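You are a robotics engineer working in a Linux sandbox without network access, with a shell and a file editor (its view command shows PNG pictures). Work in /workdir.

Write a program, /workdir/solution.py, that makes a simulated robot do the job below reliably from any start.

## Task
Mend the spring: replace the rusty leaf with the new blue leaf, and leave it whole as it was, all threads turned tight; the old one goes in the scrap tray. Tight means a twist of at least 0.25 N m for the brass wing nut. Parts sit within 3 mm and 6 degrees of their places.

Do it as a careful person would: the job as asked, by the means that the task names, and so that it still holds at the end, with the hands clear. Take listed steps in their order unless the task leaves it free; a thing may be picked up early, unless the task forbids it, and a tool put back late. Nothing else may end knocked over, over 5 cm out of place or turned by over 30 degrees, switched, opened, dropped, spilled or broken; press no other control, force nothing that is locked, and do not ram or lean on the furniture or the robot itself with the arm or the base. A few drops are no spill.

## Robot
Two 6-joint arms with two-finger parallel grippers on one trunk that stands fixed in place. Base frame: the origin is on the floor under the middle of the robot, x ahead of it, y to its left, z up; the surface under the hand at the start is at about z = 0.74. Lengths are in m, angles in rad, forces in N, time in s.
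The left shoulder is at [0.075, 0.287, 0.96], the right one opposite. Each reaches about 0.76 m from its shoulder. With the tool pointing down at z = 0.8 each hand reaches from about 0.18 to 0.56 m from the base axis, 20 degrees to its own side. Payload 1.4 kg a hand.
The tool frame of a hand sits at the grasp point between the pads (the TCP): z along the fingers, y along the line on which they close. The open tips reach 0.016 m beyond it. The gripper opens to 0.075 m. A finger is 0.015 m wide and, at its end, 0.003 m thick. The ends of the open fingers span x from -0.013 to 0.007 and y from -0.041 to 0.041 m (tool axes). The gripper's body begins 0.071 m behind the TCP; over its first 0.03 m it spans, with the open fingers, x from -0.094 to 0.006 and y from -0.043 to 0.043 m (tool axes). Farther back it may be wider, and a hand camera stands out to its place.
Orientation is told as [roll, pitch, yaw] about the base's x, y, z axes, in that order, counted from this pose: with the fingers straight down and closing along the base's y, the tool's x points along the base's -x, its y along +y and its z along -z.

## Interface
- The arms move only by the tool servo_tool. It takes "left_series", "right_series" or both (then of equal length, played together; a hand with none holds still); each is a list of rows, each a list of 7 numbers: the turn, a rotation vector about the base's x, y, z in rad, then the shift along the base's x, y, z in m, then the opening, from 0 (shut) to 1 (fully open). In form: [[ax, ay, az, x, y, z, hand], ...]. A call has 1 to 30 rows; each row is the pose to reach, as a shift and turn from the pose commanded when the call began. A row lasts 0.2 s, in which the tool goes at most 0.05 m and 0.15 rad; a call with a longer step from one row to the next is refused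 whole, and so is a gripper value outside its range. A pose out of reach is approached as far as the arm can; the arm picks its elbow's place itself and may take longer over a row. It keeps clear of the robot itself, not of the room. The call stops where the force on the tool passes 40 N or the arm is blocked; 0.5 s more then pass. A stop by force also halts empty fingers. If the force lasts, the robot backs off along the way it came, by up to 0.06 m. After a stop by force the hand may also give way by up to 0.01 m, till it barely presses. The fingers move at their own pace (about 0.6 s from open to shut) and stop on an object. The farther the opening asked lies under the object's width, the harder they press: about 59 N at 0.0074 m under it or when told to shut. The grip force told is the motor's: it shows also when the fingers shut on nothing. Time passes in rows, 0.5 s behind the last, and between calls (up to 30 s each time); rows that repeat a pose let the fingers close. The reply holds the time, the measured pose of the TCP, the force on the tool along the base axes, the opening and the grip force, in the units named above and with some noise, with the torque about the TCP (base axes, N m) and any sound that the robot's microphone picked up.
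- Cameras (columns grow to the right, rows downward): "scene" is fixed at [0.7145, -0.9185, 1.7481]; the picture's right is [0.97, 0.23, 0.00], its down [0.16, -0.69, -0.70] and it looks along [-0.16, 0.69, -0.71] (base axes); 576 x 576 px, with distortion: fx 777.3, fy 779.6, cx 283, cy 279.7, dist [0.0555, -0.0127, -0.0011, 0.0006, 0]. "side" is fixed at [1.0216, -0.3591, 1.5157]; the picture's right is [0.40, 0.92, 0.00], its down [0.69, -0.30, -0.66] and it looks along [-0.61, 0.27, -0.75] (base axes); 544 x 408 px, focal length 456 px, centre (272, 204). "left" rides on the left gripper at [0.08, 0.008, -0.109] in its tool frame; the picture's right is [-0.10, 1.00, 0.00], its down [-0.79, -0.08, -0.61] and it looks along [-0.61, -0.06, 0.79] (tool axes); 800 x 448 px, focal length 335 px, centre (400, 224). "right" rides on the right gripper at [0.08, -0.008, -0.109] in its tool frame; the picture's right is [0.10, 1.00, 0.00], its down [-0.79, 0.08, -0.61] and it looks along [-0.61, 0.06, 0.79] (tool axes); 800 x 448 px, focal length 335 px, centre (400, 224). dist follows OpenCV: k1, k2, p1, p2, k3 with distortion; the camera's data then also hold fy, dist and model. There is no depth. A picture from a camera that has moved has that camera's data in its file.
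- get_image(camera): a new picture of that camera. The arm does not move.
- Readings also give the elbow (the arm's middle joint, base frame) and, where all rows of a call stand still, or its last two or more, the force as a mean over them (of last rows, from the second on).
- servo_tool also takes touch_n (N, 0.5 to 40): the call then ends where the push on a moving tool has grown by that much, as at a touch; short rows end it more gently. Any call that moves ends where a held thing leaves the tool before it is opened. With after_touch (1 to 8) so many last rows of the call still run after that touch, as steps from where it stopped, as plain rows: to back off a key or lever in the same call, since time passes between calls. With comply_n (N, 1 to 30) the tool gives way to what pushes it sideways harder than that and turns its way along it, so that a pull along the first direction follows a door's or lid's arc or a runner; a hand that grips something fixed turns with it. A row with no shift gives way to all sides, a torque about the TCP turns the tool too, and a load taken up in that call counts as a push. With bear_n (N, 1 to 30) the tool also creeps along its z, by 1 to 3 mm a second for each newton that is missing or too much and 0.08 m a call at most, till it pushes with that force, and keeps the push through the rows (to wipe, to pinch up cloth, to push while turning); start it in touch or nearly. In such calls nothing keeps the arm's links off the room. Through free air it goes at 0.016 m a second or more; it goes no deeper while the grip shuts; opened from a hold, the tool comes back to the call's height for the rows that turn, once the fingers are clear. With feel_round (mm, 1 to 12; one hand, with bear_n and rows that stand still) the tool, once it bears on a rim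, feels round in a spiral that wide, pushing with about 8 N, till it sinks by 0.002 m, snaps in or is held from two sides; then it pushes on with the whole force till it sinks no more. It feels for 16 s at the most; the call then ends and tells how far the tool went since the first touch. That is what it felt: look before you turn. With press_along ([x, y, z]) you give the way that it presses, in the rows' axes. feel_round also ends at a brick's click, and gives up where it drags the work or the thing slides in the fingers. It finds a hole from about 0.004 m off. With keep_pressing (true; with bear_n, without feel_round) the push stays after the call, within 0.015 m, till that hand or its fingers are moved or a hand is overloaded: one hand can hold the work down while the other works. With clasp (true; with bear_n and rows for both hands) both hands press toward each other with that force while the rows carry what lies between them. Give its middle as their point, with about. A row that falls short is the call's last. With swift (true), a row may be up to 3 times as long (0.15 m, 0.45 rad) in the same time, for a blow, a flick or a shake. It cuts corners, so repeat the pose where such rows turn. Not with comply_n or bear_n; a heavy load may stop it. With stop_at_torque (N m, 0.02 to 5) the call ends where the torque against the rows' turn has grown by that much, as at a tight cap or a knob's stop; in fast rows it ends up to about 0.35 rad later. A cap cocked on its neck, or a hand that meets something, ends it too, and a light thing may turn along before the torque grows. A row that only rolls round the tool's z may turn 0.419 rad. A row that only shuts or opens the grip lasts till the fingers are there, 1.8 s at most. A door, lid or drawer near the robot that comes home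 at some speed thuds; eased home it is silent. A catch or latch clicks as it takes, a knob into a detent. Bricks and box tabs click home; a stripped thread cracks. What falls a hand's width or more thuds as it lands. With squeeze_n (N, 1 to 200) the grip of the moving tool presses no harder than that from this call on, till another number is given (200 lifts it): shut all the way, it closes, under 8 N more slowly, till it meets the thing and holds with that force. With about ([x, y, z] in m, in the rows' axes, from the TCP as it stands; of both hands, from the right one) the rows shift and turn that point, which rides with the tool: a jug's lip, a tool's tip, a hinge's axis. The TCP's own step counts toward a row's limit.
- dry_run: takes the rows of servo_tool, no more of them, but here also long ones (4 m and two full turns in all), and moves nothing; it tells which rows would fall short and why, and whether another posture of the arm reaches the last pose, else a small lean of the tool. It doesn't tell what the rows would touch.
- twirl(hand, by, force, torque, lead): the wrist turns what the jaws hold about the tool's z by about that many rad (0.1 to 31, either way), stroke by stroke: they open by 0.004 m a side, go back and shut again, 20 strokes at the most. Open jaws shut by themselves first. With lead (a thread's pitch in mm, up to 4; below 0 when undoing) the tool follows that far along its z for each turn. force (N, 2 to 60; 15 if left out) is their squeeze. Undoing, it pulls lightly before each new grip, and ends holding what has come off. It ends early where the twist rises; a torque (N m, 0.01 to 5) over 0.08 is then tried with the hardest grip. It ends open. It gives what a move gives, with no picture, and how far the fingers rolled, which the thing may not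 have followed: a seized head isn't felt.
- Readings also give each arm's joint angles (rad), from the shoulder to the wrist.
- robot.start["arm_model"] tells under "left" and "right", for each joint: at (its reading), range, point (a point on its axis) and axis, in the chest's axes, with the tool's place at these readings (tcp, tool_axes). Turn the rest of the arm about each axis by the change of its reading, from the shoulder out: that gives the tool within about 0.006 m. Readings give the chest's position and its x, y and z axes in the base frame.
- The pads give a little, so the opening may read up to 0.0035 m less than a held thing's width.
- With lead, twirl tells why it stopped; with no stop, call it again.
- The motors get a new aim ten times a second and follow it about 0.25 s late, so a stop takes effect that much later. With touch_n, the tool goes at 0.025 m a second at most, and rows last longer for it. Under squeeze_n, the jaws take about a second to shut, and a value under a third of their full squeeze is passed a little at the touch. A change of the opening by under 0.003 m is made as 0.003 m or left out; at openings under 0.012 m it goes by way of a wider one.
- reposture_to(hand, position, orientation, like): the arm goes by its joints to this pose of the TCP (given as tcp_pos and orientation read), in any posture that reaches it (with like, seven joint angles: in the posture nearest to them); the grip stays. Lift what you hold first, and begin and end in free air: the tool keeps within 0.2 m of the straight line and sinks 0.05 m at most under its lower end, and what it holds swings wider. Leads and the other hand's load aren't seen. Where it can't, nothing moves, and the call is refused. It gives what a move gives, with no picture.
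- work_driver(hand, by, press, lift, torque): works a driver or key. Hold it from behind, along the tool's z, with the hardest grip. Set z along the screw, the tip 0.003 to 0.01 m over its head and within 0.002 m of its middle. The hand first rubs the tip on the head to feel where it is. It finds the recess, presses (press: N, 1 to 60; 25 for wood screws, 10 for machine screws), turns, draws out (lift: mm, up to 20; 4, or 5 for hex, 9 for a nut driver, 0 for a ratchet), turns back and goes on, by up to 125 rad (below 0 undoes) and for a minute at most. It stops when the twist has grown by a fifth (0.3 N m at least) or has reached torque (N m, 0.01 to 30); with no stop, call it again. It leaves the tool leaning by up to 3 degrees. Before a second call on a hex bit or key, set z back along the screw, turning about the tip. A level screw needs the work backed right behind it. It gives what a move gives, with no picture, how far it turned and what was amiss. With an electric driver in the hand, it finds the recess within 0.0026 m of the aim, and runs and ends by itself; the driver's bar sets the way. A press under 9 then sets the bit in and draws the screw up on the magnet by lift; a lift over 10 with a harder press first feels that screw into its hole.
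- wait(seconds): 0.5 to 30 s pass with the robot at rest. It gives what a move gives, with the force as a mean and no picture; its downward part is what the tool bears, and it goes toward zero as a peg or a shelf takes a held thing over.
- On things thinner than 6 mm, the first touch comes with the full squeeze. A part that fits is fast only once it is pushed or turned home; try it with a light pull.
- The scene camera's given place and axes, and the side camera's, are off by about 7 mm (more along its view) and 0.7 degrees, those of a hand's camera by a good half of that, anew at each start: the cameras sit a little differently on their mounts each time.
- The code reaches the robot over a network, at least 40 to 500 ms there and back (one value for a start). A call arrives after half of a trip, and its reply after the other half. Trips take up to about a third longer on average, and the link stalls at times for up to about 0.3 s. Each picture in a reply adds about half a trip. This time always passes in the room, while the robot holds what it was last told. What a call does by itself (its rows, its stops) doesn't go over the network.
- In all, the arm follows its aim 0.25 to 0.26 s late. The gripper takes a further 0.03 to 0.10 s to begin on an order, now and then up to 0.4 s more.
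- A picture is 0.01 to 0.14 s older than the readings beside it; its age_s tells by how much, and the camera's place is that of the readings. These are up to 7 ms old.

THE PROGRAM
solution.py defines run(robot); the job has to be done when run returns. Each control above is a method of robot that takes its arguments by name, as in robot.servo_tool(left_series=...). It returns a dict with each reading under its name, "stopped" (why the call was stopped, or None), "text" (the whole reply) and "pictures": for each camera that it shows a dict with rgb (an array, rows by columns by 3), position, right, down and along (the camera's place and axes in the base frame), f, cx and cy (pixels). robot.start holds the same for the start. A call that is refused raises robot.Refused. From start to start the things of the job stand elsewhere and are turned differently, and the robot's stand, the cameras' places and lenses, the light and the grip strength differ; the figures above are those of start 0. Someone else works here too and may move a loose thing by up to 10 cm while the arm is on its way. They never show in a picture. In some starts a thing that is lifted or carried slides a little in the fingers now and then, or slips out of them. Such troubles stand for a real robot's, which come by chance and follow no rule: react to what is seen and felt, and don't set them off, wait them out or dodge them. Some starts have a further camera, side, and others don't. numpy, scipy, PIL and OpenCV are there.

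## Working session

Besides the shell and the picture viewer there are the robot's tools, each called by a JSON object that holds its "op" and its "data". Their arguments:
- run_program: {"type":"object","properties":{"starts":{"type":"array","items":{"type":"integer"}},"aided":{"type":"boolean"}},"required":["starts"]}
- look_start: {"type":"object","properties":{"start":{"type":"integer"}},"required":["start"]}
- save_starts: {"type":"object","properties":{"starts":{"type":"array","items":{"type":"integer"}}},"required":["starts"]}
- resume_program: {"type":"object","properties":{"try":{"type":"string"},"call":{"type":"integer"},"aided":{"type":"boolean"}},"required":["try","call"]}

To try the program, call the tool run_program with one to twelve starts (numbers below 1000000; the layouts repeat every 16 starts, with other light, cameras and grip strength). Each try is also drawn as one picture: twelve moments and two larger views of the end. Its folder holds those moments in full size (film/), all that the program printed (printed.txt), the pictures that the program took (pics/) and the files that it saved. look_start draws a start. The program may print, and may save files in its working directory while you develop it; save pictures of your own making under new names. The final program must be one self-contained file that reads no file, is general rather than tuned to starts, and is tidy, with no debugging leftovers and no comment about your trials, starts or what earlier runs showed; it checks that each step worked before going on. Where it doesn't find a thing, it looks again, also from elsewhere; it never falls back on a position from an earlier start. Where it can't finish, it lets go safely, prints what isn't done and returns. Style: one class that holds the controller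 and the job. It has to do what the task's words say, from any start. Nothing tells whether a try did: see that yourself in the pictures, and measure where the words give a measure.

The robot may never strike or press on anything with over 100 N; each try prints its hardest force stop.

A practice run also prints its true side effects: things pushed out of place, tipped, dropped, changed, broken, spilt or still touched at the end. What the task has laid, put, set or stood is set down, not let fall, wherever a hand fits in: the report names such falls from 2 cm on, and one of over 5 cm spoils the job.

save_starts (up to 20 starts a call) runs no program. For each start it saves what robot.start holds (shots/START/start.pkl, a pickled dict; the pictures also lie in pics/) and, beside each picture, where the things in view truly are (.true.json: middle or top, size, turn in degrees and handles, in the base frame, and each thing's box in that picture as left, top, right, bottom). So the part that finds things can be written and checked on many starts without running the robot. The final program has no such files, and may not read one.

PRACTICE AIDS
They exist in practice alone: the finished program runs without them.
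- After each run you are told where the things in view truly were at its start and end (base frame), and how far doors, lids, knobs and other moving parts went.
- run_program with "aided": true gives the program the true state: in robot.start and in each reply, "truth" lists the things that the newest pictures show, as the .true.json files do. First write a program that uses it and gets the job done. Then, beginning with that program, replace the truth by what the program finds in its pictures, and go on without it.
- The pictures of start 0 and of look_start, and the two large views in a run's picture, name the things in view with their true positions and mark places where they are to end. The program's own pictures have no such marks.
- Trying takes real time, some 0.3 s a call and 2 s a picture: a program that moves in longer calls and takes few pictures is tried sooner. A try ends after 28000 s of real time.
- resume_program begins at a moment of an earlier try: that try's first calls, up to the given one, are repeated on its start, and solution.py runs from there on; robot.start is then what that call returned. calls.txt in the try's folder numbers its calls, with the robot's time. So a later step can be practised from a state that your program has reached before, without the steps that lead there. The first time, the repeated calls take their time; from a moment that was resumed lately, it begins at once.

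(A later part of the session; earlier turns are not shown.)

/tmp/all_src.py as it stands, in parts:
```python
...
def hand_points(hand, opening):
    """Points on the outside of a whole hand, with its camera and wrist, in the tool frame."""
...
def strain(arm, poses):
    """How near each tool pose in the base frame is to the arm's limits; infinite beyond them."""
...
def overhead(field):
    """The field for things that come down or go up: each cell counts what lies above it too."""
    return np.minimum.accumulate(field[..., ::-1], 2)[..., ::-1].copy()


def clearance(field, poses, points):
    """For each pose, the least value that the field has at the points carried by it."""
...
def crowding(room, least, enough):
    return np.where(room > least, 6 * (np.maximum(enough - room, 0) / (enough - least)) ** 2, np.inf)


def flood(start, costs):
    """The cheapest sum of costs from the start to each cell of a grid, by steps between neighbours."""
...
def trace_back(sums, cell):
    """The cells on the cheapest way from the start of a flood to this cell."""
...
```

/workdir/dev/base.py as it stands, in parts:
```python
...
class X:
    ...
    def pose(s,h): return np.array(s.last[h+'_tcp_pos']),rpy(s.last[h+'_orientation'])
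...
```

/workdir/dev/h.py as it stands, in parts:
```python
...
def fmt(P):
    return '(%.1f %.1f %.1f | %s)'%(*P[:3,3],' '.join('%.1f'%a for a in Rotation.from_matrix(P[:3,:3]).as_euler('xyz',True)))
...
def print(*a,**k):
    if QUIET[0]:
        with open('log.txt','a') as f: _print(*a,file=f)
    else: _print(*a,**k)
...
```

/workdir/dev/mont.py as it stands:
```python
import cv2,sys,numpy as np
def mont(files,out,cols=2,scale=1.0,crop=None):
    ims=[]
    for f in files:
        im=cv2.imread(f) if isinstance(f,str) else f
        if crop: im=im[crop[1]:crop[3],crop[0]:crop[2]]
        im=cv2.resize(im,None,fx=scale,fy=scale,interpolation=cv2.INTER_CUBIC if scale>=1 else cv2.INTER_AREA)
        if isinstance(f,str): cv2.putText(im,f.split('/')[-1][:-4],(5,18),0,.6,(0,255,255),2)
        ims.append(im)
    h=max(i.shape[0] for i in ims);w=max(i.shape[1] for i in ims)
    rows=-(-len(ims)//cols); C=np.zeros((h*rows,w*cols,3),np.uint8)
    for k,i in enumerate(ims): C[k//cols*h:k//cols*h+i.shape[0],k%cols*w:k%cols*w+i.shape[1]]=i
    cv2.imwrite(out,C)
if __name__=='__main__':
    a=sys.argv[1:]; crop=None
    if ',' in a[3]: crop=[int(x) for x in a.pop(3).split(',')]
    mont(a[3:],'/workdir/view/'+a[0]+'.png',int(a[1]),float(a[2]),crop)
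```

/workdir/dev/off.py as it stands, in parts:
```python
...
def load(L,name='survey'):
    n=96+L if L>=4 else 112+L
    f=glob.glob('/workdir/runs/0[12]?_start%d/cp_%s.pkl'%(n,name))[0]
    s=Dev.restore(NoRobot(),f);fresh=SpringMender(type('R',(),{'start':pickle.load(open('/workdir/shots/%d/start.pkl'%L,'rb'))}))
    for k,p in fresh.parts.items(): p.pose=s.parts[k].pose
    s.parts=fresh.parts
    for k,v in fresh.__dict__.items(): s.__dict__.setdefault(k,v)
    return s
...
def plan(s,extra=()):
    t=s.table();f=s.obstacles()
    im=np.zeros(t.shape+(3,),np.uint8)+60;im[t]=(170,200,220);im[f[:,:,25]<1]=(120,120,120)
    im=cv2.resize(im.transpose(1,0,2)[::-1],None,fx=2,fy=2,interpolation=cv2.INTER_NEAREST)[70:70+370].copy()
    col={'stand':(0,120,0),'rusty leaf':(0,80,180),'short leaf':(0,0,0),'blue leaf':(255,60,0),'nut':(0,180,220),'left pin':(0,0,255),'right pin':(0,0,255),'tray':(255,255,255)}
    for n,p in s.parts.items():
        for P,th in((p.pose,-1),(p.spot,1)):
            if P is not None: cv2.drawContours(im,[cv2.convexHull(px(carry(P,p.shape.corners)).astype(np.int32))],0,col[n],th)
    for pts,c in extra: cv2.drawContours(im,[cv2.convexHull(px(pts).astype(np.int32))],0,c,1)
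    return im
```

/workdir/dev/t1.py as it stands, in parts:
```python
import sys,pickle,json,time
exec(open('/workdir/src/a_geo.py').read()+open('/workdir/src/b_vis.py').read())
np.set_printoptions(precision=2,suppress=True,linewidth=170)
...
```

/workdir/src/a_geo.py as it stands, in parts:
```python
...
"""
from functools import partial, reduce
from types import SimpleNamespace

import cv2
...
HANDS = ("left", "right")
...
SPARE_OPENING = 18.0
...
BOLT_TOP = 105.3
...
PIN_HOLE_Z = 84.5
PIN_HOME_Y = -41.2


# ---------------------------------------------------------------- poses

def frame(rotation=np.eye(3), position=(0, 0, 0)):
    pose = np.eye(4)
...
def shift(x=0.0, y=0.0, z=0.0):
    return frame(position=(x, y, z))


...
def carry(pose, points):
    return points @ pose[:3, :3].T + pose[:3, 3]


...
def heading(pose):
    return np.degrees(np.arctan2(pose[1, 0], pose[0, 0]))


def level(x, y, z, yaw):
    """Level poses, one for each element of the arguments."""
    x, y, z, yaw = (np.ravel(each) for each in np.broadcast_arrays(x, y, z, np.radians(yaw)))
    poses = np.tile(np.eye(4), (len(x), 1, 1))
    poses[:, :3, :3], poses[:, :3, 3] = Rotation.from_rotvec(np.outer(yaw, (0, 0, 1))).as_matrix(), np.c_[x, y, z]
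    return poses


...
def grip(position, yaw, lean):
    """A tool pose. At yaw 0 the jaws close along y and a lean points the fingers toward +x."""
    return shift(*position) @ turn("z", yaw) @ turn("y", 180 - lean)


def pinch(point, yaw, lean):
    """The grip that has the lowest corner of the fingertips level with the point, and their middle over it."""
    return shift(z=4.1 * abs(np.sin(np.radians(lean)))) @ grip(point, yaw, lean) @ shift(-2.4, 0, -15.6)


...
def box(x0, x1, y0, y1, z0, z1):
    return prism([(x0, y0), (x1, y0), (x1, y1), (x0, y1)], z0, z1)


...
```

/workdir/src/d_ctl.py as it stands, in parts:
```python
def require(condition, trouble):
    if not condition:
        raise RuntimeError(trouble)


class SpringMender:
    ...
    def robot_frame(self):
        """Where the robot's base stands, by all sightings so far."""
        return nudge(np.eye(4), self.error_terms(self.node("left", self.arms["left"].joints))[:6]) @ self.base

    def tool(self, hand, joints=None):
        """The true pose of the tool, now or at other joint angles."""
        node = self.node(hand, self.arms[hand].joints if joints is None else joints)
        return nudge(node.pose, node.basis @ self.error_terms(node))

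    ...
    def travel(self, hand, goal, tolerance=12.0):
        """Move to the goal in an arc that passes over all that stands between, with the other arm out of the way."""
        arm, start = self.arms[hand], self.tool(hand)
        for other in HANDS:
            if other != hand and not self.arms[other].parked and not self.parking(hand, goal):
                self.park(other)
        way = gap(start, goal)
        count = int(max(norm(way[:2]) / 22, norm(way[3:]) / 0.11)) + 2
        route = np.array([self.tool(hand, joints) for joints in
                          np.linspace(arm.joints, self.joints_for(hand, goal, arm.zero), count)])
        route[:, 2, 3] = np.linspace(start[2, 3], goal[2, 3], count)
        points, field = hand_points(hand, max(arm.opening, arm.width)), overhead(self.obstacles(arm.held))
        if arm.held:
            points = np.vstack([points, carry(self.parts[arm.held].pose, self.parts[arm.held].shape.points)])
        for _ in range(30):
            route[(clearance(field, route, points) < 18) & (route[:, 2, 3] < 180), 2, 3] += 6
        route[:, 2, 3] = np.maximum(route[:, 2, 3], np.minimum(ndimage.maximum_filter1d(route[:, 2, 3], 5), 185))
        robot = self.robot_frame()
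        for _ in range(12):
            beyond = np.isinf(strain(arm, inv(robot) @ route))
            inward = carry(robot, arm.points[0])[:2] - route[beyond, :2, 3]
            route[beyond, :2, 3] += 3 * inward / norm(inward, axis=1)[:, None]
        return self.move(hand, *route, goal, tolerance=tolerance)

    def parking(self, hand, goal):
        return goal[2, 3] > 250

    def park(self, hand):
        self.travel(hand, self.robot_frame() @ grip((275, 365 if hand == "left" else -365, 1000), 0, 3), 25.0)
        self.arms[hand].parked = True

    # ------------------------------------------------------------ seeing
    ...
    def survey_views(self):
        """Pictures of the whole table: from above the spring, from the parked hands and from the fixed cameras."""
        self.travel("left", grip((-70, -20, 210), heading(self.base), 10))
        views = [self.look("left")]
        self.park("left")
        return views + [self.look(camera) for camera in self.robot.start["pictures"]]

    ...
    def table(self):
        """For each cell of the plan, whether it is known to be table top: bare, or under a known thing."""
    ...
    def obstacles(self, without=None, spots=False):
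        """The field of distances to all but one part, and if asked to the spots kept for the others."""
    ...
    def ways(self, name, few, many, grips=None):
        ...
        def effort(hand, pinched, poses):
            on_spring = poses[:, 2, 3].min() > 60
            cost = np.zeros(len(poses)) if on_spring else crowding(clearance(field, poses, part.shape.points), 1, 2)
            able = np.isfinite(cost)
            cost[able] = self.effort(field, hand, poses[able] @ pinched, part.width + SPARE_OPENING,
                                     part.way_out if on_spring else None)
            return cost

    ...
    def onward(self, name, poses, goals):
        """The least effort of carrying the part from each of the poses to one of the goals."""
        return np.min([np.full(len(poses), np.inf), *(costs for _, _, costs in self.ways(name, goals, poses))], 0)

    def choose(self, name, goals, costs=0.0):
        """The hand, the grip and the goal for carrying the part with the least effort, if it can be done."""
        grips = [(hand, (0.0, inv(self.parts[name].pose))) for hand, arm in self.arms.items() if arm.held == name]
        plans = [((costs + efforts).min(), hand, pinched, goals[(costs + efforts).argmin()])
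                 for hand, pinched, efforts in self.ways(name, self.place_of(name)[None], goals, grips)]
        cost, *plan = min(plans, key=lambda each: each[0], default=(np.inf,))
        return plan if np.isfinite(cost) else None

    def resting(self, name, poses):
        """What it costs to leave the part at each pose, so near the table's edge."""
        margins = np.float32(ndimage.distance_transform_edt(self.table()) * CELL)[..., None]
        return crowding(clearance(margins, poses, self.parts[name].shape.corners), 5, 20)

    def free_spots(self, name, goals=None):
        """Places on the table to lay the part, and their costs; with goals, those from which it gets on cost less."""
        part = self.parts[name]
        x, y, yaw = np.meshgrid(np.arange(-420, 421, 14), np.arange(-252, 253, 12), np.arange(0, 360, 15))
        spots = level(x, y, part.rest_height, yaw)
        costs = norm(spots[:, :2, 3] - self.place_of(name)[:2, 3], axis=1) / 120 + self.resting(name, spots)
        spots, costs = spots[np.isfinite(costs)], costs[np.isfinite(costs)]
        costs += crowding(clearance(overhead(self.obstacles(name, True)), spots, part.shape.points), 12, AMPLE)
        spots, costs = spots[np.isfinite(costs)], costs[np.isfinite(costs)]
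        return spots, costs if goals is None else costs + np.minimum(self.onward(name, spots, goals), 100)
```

View /workdir/view/plans.png

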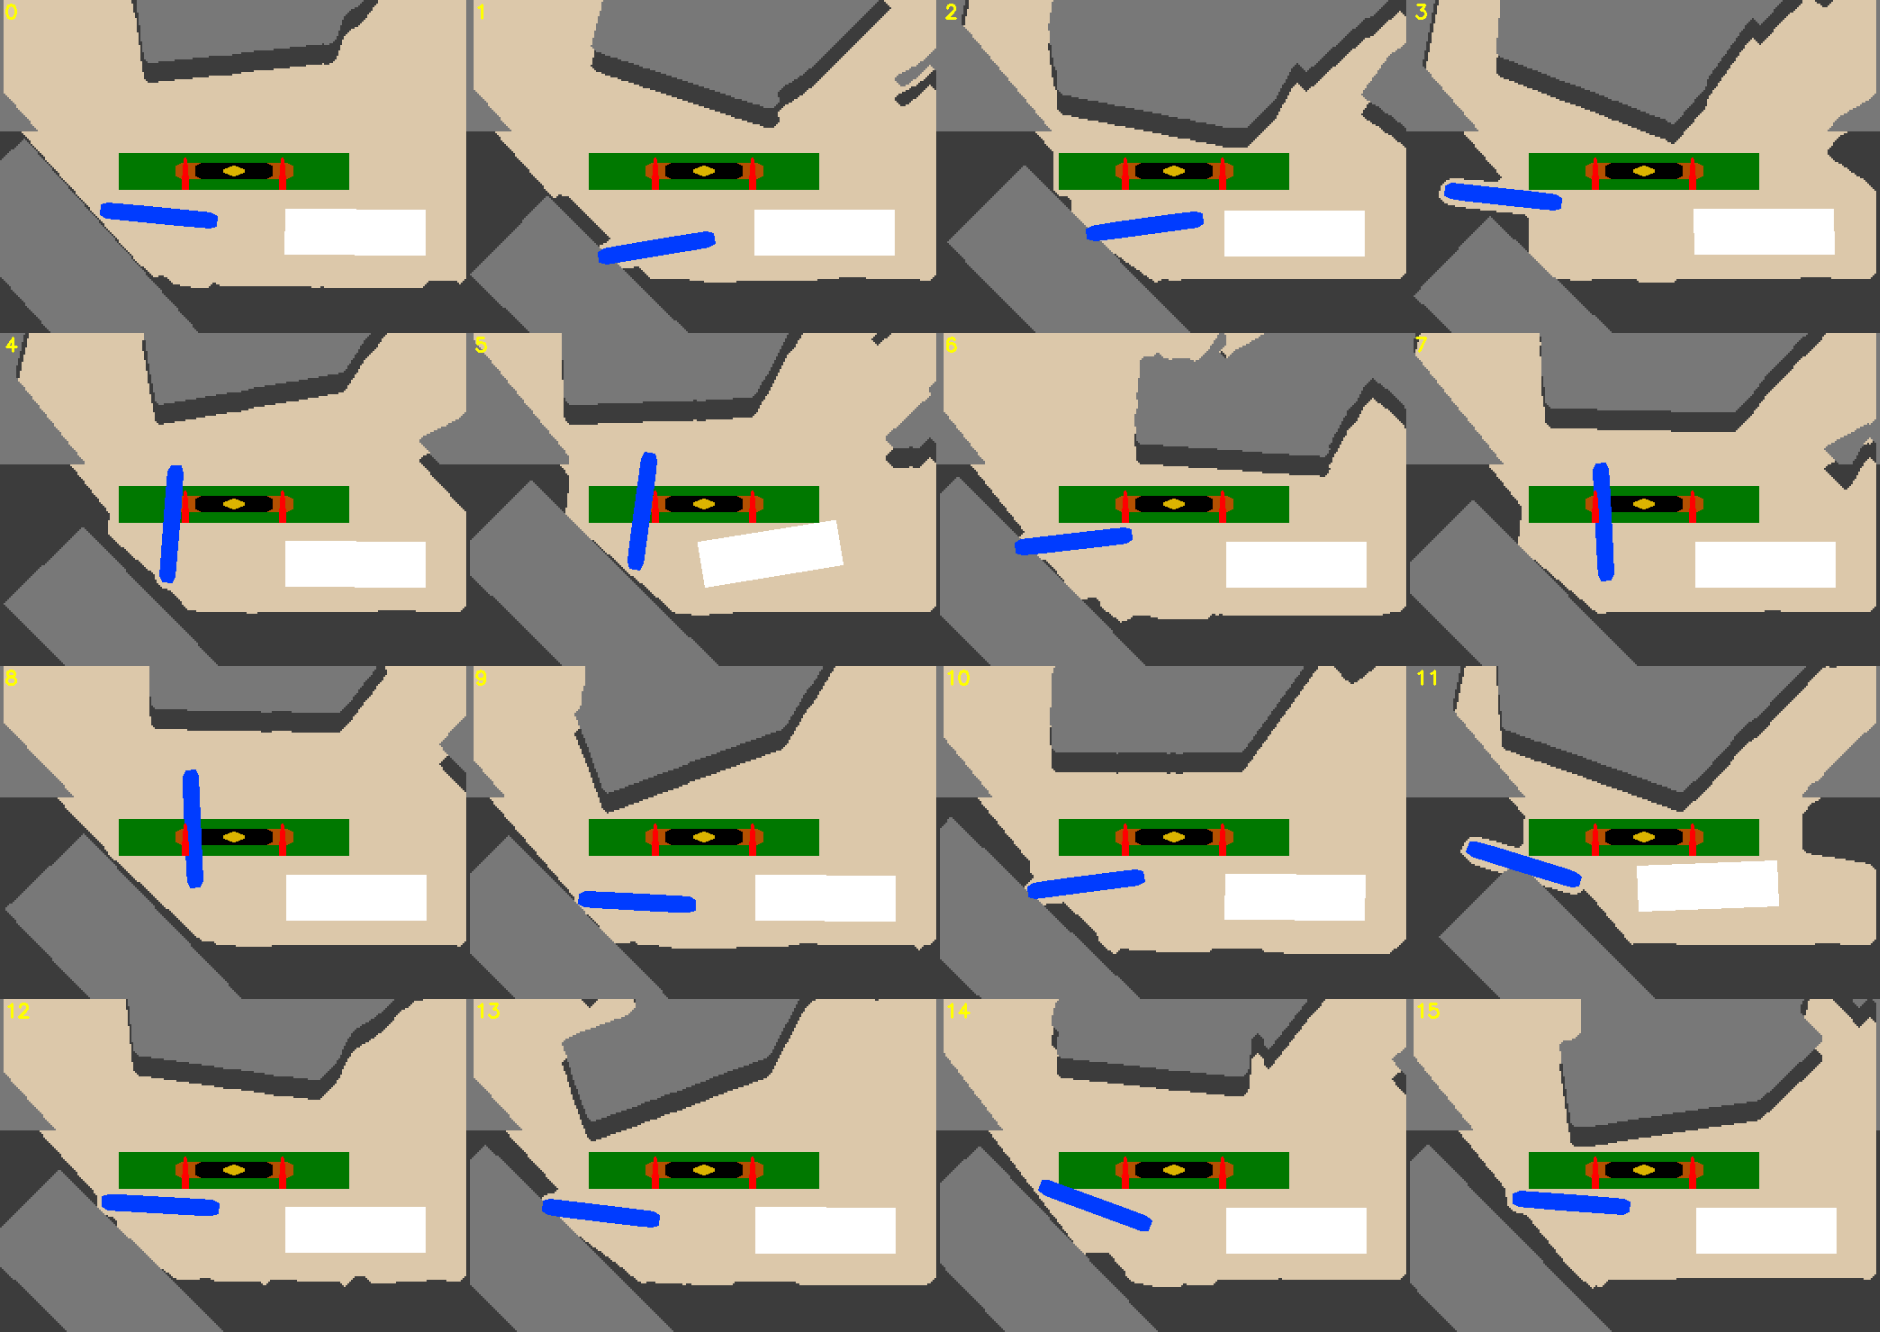

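```bash
cd /workdir; python - <<'E'
import re
s=open('src/d_ctl.py').read()
s=s.replace('''        """Move to the goal in an arc that passes over all that stands between, with the other arm out of the way."""
        arm, start = self.arms[hand], self.tool(hand)
        for other in HANDS:
            if other != hand and not self.arms[other].parked and not self.parking(hand, goal):
                self.park(other)
''','''        """Move to the goal in an arc that passes over all that stands between."""
        arm, start = self.arms[hand], self.tool(hand)
''')
s=s.replace('''    def parking(self, hand, goal):
        return goal[2, 3] > 250

    def park(self, hand):
        self.travel(hand, self.robot_frame() @ grip((275, 365 if hand == "left" else -365, 1000), 0, 3), 25.0)
        self.arms[hand].parked = True
''','''    def park(self, *hands):
        for hand in hands:
            if not self.arms[hand].parked:
                self.travel(hand, self.robot_frame() @ grip((275, 365 if hand == "left" else -365, 1000), 0, 3), 25.0)
                self.arms[hand].parked = True
''')
s=s.replace('''        self.travel("left", grip((-70, -20, 210), heading(self.base), 10))
''','''        self.park("right")
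        self.travel("left", grip((-70, -20, 210), heading(self.base), 10))
''')
s=s.replace('''            cost = np.zeros(len(poses)) if on_spring else crowding(clearance(field, poses, part.shape.points), 1, 2)
''','''            cost = np.zeros(len(poses))
            if not on_spring:
                cost += crowding(clearance(field, shift(z=10) @ poses, part.shape.points), 5, 10)
''')
s=s.replace('''        return spots, costs if goals is None else costs + np.minimum(self.onward(name, spots, goals), 100)
''','''        few = np.random.default_rng(0).permutation(len(spots))[:3000]
        return spots[few], costs[few] + np.minimum(self.onward(name, spots[few], self.destinations(name)), 100)

    def destinations(self, name):
        """The poses at which a part may end."""
        part = self.parts[name]
        if name == "rusty leaf":
            x, y, yaw = np.meshgrid((-14, 0, 14), (-10, 0, 10), (-4, 0, 4, 176, 180, 184))
            return self.parts["tray"].pose @ level(x, y, part.rest_height + TRAY_FLOOR, yaw)
        if name == "nut":
            return level(0, 0, BOLT_TOP, self.strokes.high + np.array([0, 180]))
        return part.home @ level(0, 0, 0, (0, 180) if "leaf" in name else 0)

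    def plan_strokes(self):
        """Choose the hand, its lean and the half turn over which it works the nut."""
        field, yaws, plans = overhead(self.obstacles("nut")), np.arange(-270, 271, 5), []
        for hand in HANDS:
            for lean in (10, 15, 20, 25):
                costs = self.effort(field, hand, level(0, 0, 92, yaws) @ pinch(NUT_HUB, 0, lean), NUT_OPENING)
                worst = ndimage.maximum_filter1d(costs, 37, mode="constant", cval=np.inf)
                plans.append((worst.min() + abs(lean - 15) / 10, hand, lean, yaws[worst.argmin()]))
        cost, hand, lean, middle = min(plans)
        require(np.isfinite(cost), "there is no room to turn the nut")
        self.strokes = SimpleNamespace(hand=hand, grip=pinch(NUT_HUB, 0, lean), low=middle - 90, high=middle + 90)
        self.parts["nut"].grips = [(0.0, pinch(NUT_HUB, yaw, lean)) for yaw in (0, 180)]

    def plan_drag(self, name):
        """The hand, the grip and the way for sliding a leaf toward where it can be lifted."""
        part, field = self.parts[name], self.obstacles(name)
        x, y, yaw = np.meshgrid(*[np.arange(-200, 201, 10)] * 2, np.arange(-90, 91, 5), indexing="ij")
        poses = level(x + part.pose[0, 3], y + part.pose[1, 3], part.rest_height, yaw + heading(part.pose))
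        start = len(poses) // 2
        # The leaf rides over the base plate, so only what stands higher than that is in its way.
        room = clearance(field[..., 3:9].min(2, keepdims=True), poses, part.shape.points)
        steps = 0.5 + crowding(room, min(2, room[start] - 1), 14)
        steps[(poses @ np.c_[part.shape.corners, np.ones(len(part.shape.corners))].T)[:, 1].min(1) < self.table_edge()] = np.inf
        field, ends = overhead(field), np.full(len(poses), np.inf)
        some = np.flatnonzero(np.isfinite(steps) & ((x % 20 == 0) & (y % 20 == 0) & (yaw % 10 == 0)).ravel())
        ends[some] = crowding(clearance(field, poses[some], part.shape.points), 12, AMPLE) + self.resting(name, poses[some])
        some = np.flatnonzero(np.isfinite(ends))
        ends[some] += self.onward(name, poses[some], self.destinations(name))
        to_go = np.minimum(ends, flood(ends.reshape(x.shape), steps.reshape(x.shape)).ravel() + 10)
        plans = []
        for hand, along, yaw, lean in product(HANDS, (0, -35, 35, -70, 70, -100, 100), (0, 180), (0, 15, 30)):
            pinched = pinch((along, 0, 3 - part.rest_height), yaw, lean)
            effort = partial(self.effort, field, hand, opening=part.width + SPARE_OPENING)
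            cost = effort(poses[[start]] @ pinched)[0] + lean / 30 + abs(along) / 50
            if np.isfinite(cost):
                costs = np.where(np.isfinite(to_go), steps, np.inf)
                costs[np.isfinite(costs)] += effort(shift(z=DRAG_LIFT) @ poses[np.isfinite(costs)] @ pinched)
                sums = flood(np.where(np.arange(len(poses)) == start, 0, np.inf).reshape(x.shape), 0.15 * costs.reshape(x.shape))
                end = (sums.ravel() + to_go).argmin()
                way = np.ravel_multi_index(trace_back(sums, np.unravel_index(end, x.shape)).T, x.shape)
                plans.append((cost / 3 + sums.flat[end] + to_go[end], hand, pinched, poses[way]))
        return min((plan for plan in plans if len(plan[3]) > 1), key=lambda plan: plan[0], default=[None])[1:]

    def table_edge(self):
        return AXES[1][self.table().any(0).argmax()] + 5
''')
s=s.replace('''    def free_spots(self, name, goals=None):
        """Places on the table to lay the part, and their costs; with goals, those from which it gets on cost less."""''','''    def free_spots(self, name):
        """Places on the table to lay the part, and their costs: those from which it gets on easily cost less."""''')
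s=s.replace("from types","from types")
open('src/d_ctl.py','w').write(s)
s=open('src/a_geo.py').read()
s=s.replace("from functools import partial, reduce\n","from functools import partial, reduce\nfrom itertools import product\n")
s=s.replace("PIN_HOME_Y = -41.2\n","PIN_HOME_Y = -41.2\nTRAY_FLOOR = 4.0\nNUT_HUB = (0.0, 0.0, 2.5)\nNUT_OPENING = 62.0\nDRAG_LIFT = 7.0\n")
open('src/a_geo.py','w').write(s)
E
cat > dev/o2.py <<'E'
from off import *
from mont import mont
ims=[]
for L in map(int,sys.argv[1:]):
    s=load(L);b=s.parts['blue leaf'];extra=[]
    t=time.time()
    try: s.plan_strokes();print(L,'strokes',s.strokes.hand,s.strokes.low,s.strokes.high,fmt(s.strokes.grip),'%.1fs'%(time.time()-t))
    except RuntimeError as e: print(L,e)
    for k in range(4):
        if s.choose('blue leaf',s.destinations('blue leaf')): break
        t=time.time();r=s.plan_drag('blue leaf')
        if not r: print('   no drag');break
        print('   drag',r[0],fmt(r[1]),len(r[2]),fmt(r[2][-1]),'%.1fs'%(time.time()-t))
        extra+=[(carry(P,b.shape.corners),(255,150,100)) for P in r[2][::3]]+[(carry(r[2][0]@r[1],box(-5,5,-28,28,0,15).reshape(-1,3)),(255,0,255))];b.pose=r[2][-1]
    im=plan(s,extra);cv2.putText(im,str(L),(5,20),0,.7,(0,255,255),2);ims.append(im)
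mont(ims,'/workdir/view/plans.png',4,.9)
E
cd dev; time python o2.py 0 1 2 3 4 5 6 7 8 9 10 11 12 13 14 15
```

```text
0 strokes left -80 100 (-1.7 0.0 19.3 | 180.0 15.0 180.0) 0.2s
1 strokes left -55 125 (-1.7 0.0 19.3 | 180.0 15.0 180.0) 0.2s
   drag left (-37.4 0.0 1.2 | 180.0 0.0 -0.0) 5 (-65.7 -130.7 17.4 | 0.0 0.0 169.4) 7.1s
2 strokes left -65 115 (-1.7 0.0 19.3 | 180.0 15.0 180.0) 0.2s
   drag left (-37.4 0.0 1.2 | 180.0 0.0 -0.0) 3 (-45.2 -103.0 17.4 | 0.0 0.0 177.9) 7.2s
3 strokes left -50 130 (-1.7 0.0 19.3 | 180.0 15.0 180.0) 0.2s
4 strokes left -55 125 (-1.7 0.0 19.3 | 180.0 15.0 180.0) 0.2s
   drag left (102.4 0.0 1.2 | 180.0 0.0 180.0) 19 (-118.4 115.4 17.4 | 0.0 0.0 165.7) 3.6s
5 strokes left -75 105 (-1.7 0.0 19.3 | 180.0 15.0 180.0) 0.2s
   drag left (-72.4 0.0 1.2 | 180.0 0.0 -0.0) 16 (-56.9 104.0 17.4 | 0.0 0.0 -167.6) 3.9s
6 strokes left -80 100 (-1.7 0.0 19.3 | 180.0 15.0 180.0) 0.2s
   drag right (36.7 -0.0 2.4 | 180.0 15.0 -0.0) 9 (-143.0 -143.1 17.4 | 0.0 0.0 -23.4) 5.6s
7 strokes left -65 115 (-1.7 0.0 19.3 | 180.0 15.0 180.0) 0.2s
   drag left (37.4 0.0 1.2 | 180.0 0.0 180.0) 13 (-90.0 -139.8 17.4 | 0.0 0.0 -27.0) 6.7s
8 strokes left -65 115 (-1.7 0.0 19.3 | 180.0 15.0 180.0) 0.2s
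   drag left (72.4 0.0 1.2 | 180.0 0.0 180.0) 13 (-171.1 137.9 17.4 | 0.0 0.0 152.5) 6.5s
9 strokes left -70 110 (-1.7 0.0 19.3 | 180.0 15.0 180.0) 0.2s
   drag left (2.4 0.0 1.2 | 180.0 0.0 180.0) 3 (-148.5 -124.5 17.4 | 0.0 0.0 -13.1) 10.8s
10 strokes left -75 105 (-1.7 0.0 19.3 | 180.0 15.0 180.0) 0.2s
   drag right (1.7 -0.0 2.4 | 180.0 15.0 -0.0) 5 (-155.6 -124.4 17.4 | 0.0 0.0 -12.5) 7.6s
11 strokes left -50 130 (-1.7 0.0 19.3 | 180.0 15.0 180.0) 0.2s
   no drag
12 strokes left -65 115 (-1.7 0.0 19.3 | 180.0 15.0 180.0) 0.2s
13 strokes left -75 105 (-1.7 0.0 19.3 | 180.0 15.0 180.0) 0.2s
   drag left (37.4 0.0 1.2 | 180.0 0.0 180.0) 7 (-169.0 -136.5 17.4 | 0.0 0.0 -26.9) 10.9s
14 strokes left -75 105 (-1.7 0.0 19.3 | 180.0 15.0 180.0) 0.2s
15 strokes left -75 105 (-1.7 0.0 19.3 | 180.0 15.0 180.0) 0.2s
real	1m26.904s
user	1m20.431s
sys	0m3.312s
```

View /workdir/view/plans.png

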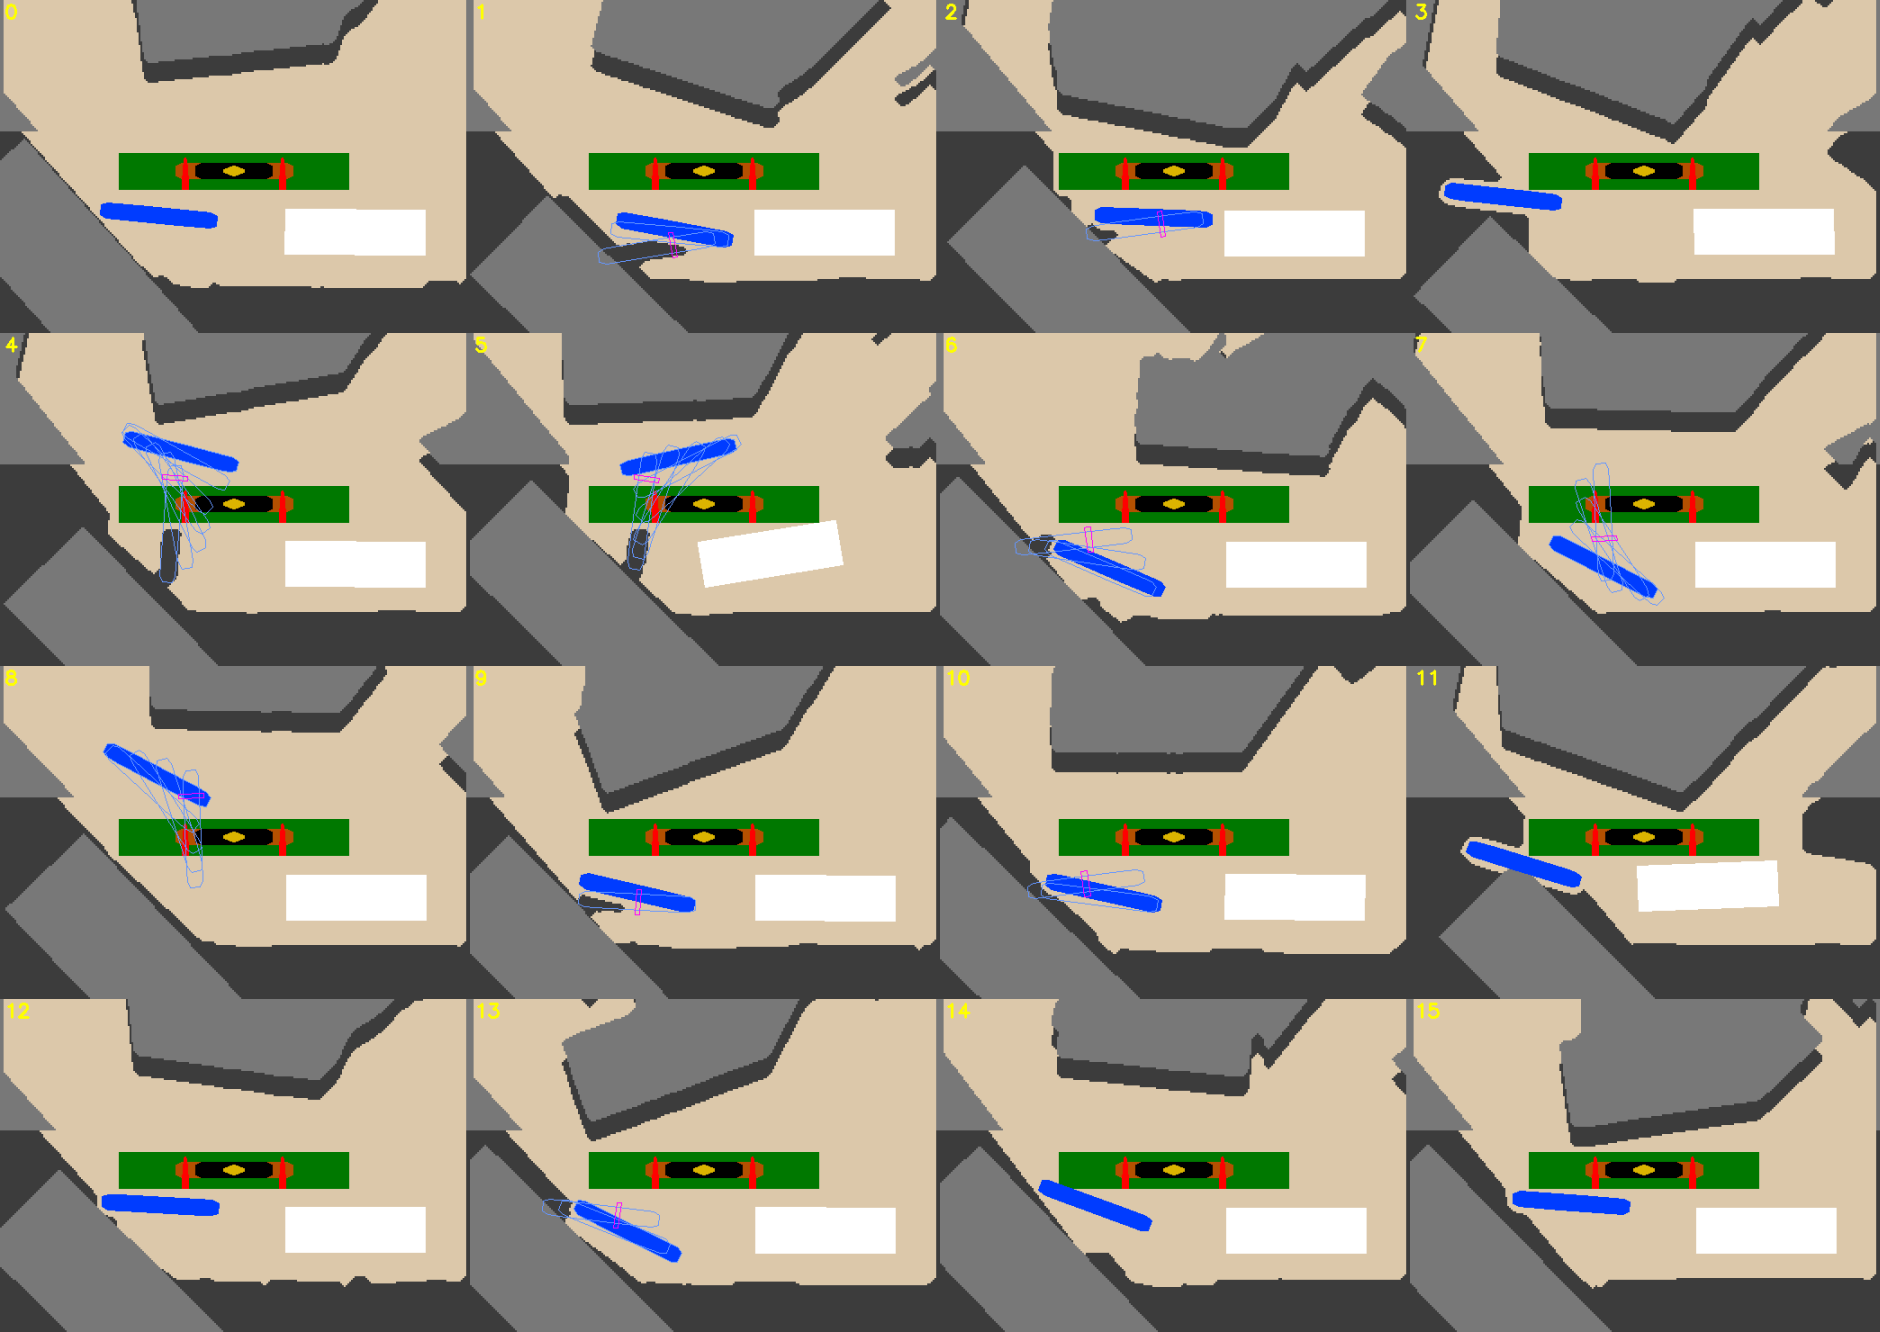

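```bash
cd /workdir/dev; cat > o3.py <<'E'
from off import *
s=load(11);part=s.parts['blue leaf'];field=overhead(s.obstacles('blue leaf'));robot=inv(s.robot_frame())
print(fmt(robot@part.pose))
for hand in HANDS:
  for along in (-110,-100,-70,-35,0,35,70,100,110):
    out=[]
    for yaw in (0,180):
        for lean in (-15,0,15,30):
            T=(part.pose@pinch((along,0,3-part.rest_height),yaw,lean))[None]
            out.append('%5.1f/%5.1f'%(max(strain(s.arms[hand],robot@T)[0],strain(s.arms[hand],robot@shift(z=35)@T)[0]),clearance(field,T,hand_points(hand,53))[0]))
    print(hand,'%4d'%along,*out)
E
python o3.py
```

```text
(166.8 408.1 758.6 | -0.1 0.2 -62.0)
left -110   inf/-30.8   inf/-27.9   inf/ -5.4   inf/ 20.9   0.0/ 20.3   0.0/ -0.2   0.0/-17.4   inf/-12.5
left -100   inf/-30.8   inf/-30.1   inf/ -7.0   inf/ 12.1   0.0/ 18.1   0.0/ -0.2   0.0/-17.6   inf/ -7.8
left  -70   inf/-30.8   inf/-30.8   inf/-26.1   inf/ -7.1   0.0/ 14.5   0.0/ -0.2   inf/ -5.9   inf/-23.4
left  -35   inf/-30.8   inf/-30.8   inf/-30.8   inf/-29.1   0.0/ -6.4   0.0/-17.7   inf/-30.7   inf/-30.8
left    0   inf/-30.8   inf/-30.8   inf/-30.8   inf/-30.7   0.0/-30.7   inf/-30.8   inf/-30.8   inf/-30.8
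left   35   inf/-19.5   inf/-28.8   inf/-30.8   inf/-30.8   0.0/-30.8   inf/-30.8   inf/-30.8   inf/-29.5
left   70   0.0/ -3.1   inf/-12.5   inf/-21.9   inf/-30.2   inf/-30.8   inf/-30.8   inf/-29.0   inf/-18.3
left  100   0.0/  8.4   inf/  0.4   inf/ -8.5   inf/-16.5   inf/-30.8   inf/-30.7   inf/-19.6   inf/ -7.6
left  110   0.0/  8.0   inf/  3.7   inf/ -8.6   inf/-11.8   inf/-30.8   inf/-28.4   inf/-17.5   inf/ -5.1
right -110   inf/-30.8   inf/-27.9   inf/ -5.4   inf/ 20.9   inf/ 20.9   inf/ -0.2   inf/ -8.2   inf/ -7.4
right -100   inf/-30.8   inf/-30.1   inf/ -7.0   inf/ 12.1   inf/ 20.0   inf/ -0.2   inf/ -3.5   inf/ -6.9
right  -70   inf/-30.8   inf/-30.8   inf/-26.1   inf/ -7.1   inf/ 14.5   inf/  0.2   inf/ -5.9   inf/-23.4
right  -35   inf/-30.8   inf/-30.8   inf/-30.8   inf/-29.1   inf/ -6.4   inf/-17.7   inf/-30.7   inf/-30.8
right    0   inf/-30.8   inf/-30.8   inf/-30.8   inf/-30.7   inf/-30.7   inf/-30.8   inf/-30.8   inf/-30.8
right   35   inf/-19.5   inf/-28.8   inf/-30.8   inf/-30.8   inf/-30.8   inf/-30.8   inf/-30.8   inf/-29.5
right   70   inf/ -3.1   inf/-12.5   inf/-21.9   inf/-30.2   inf/-30.8   inf/-30.8   inf/-29.0   inf/-18.3
right  100   inf/  8.4   inf/ -0.3   inf/-18.1   inf/-16.5   inf/-30.8   inf/-30.7   inf/-19.6   inf/ -7.6
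right  110   inf/  8.0   inf/ -0.3   inf/-18.0   inf/-19.5   inf/-30.8   inf/-28.4   inf/-17.5   inf/ -5.1
```

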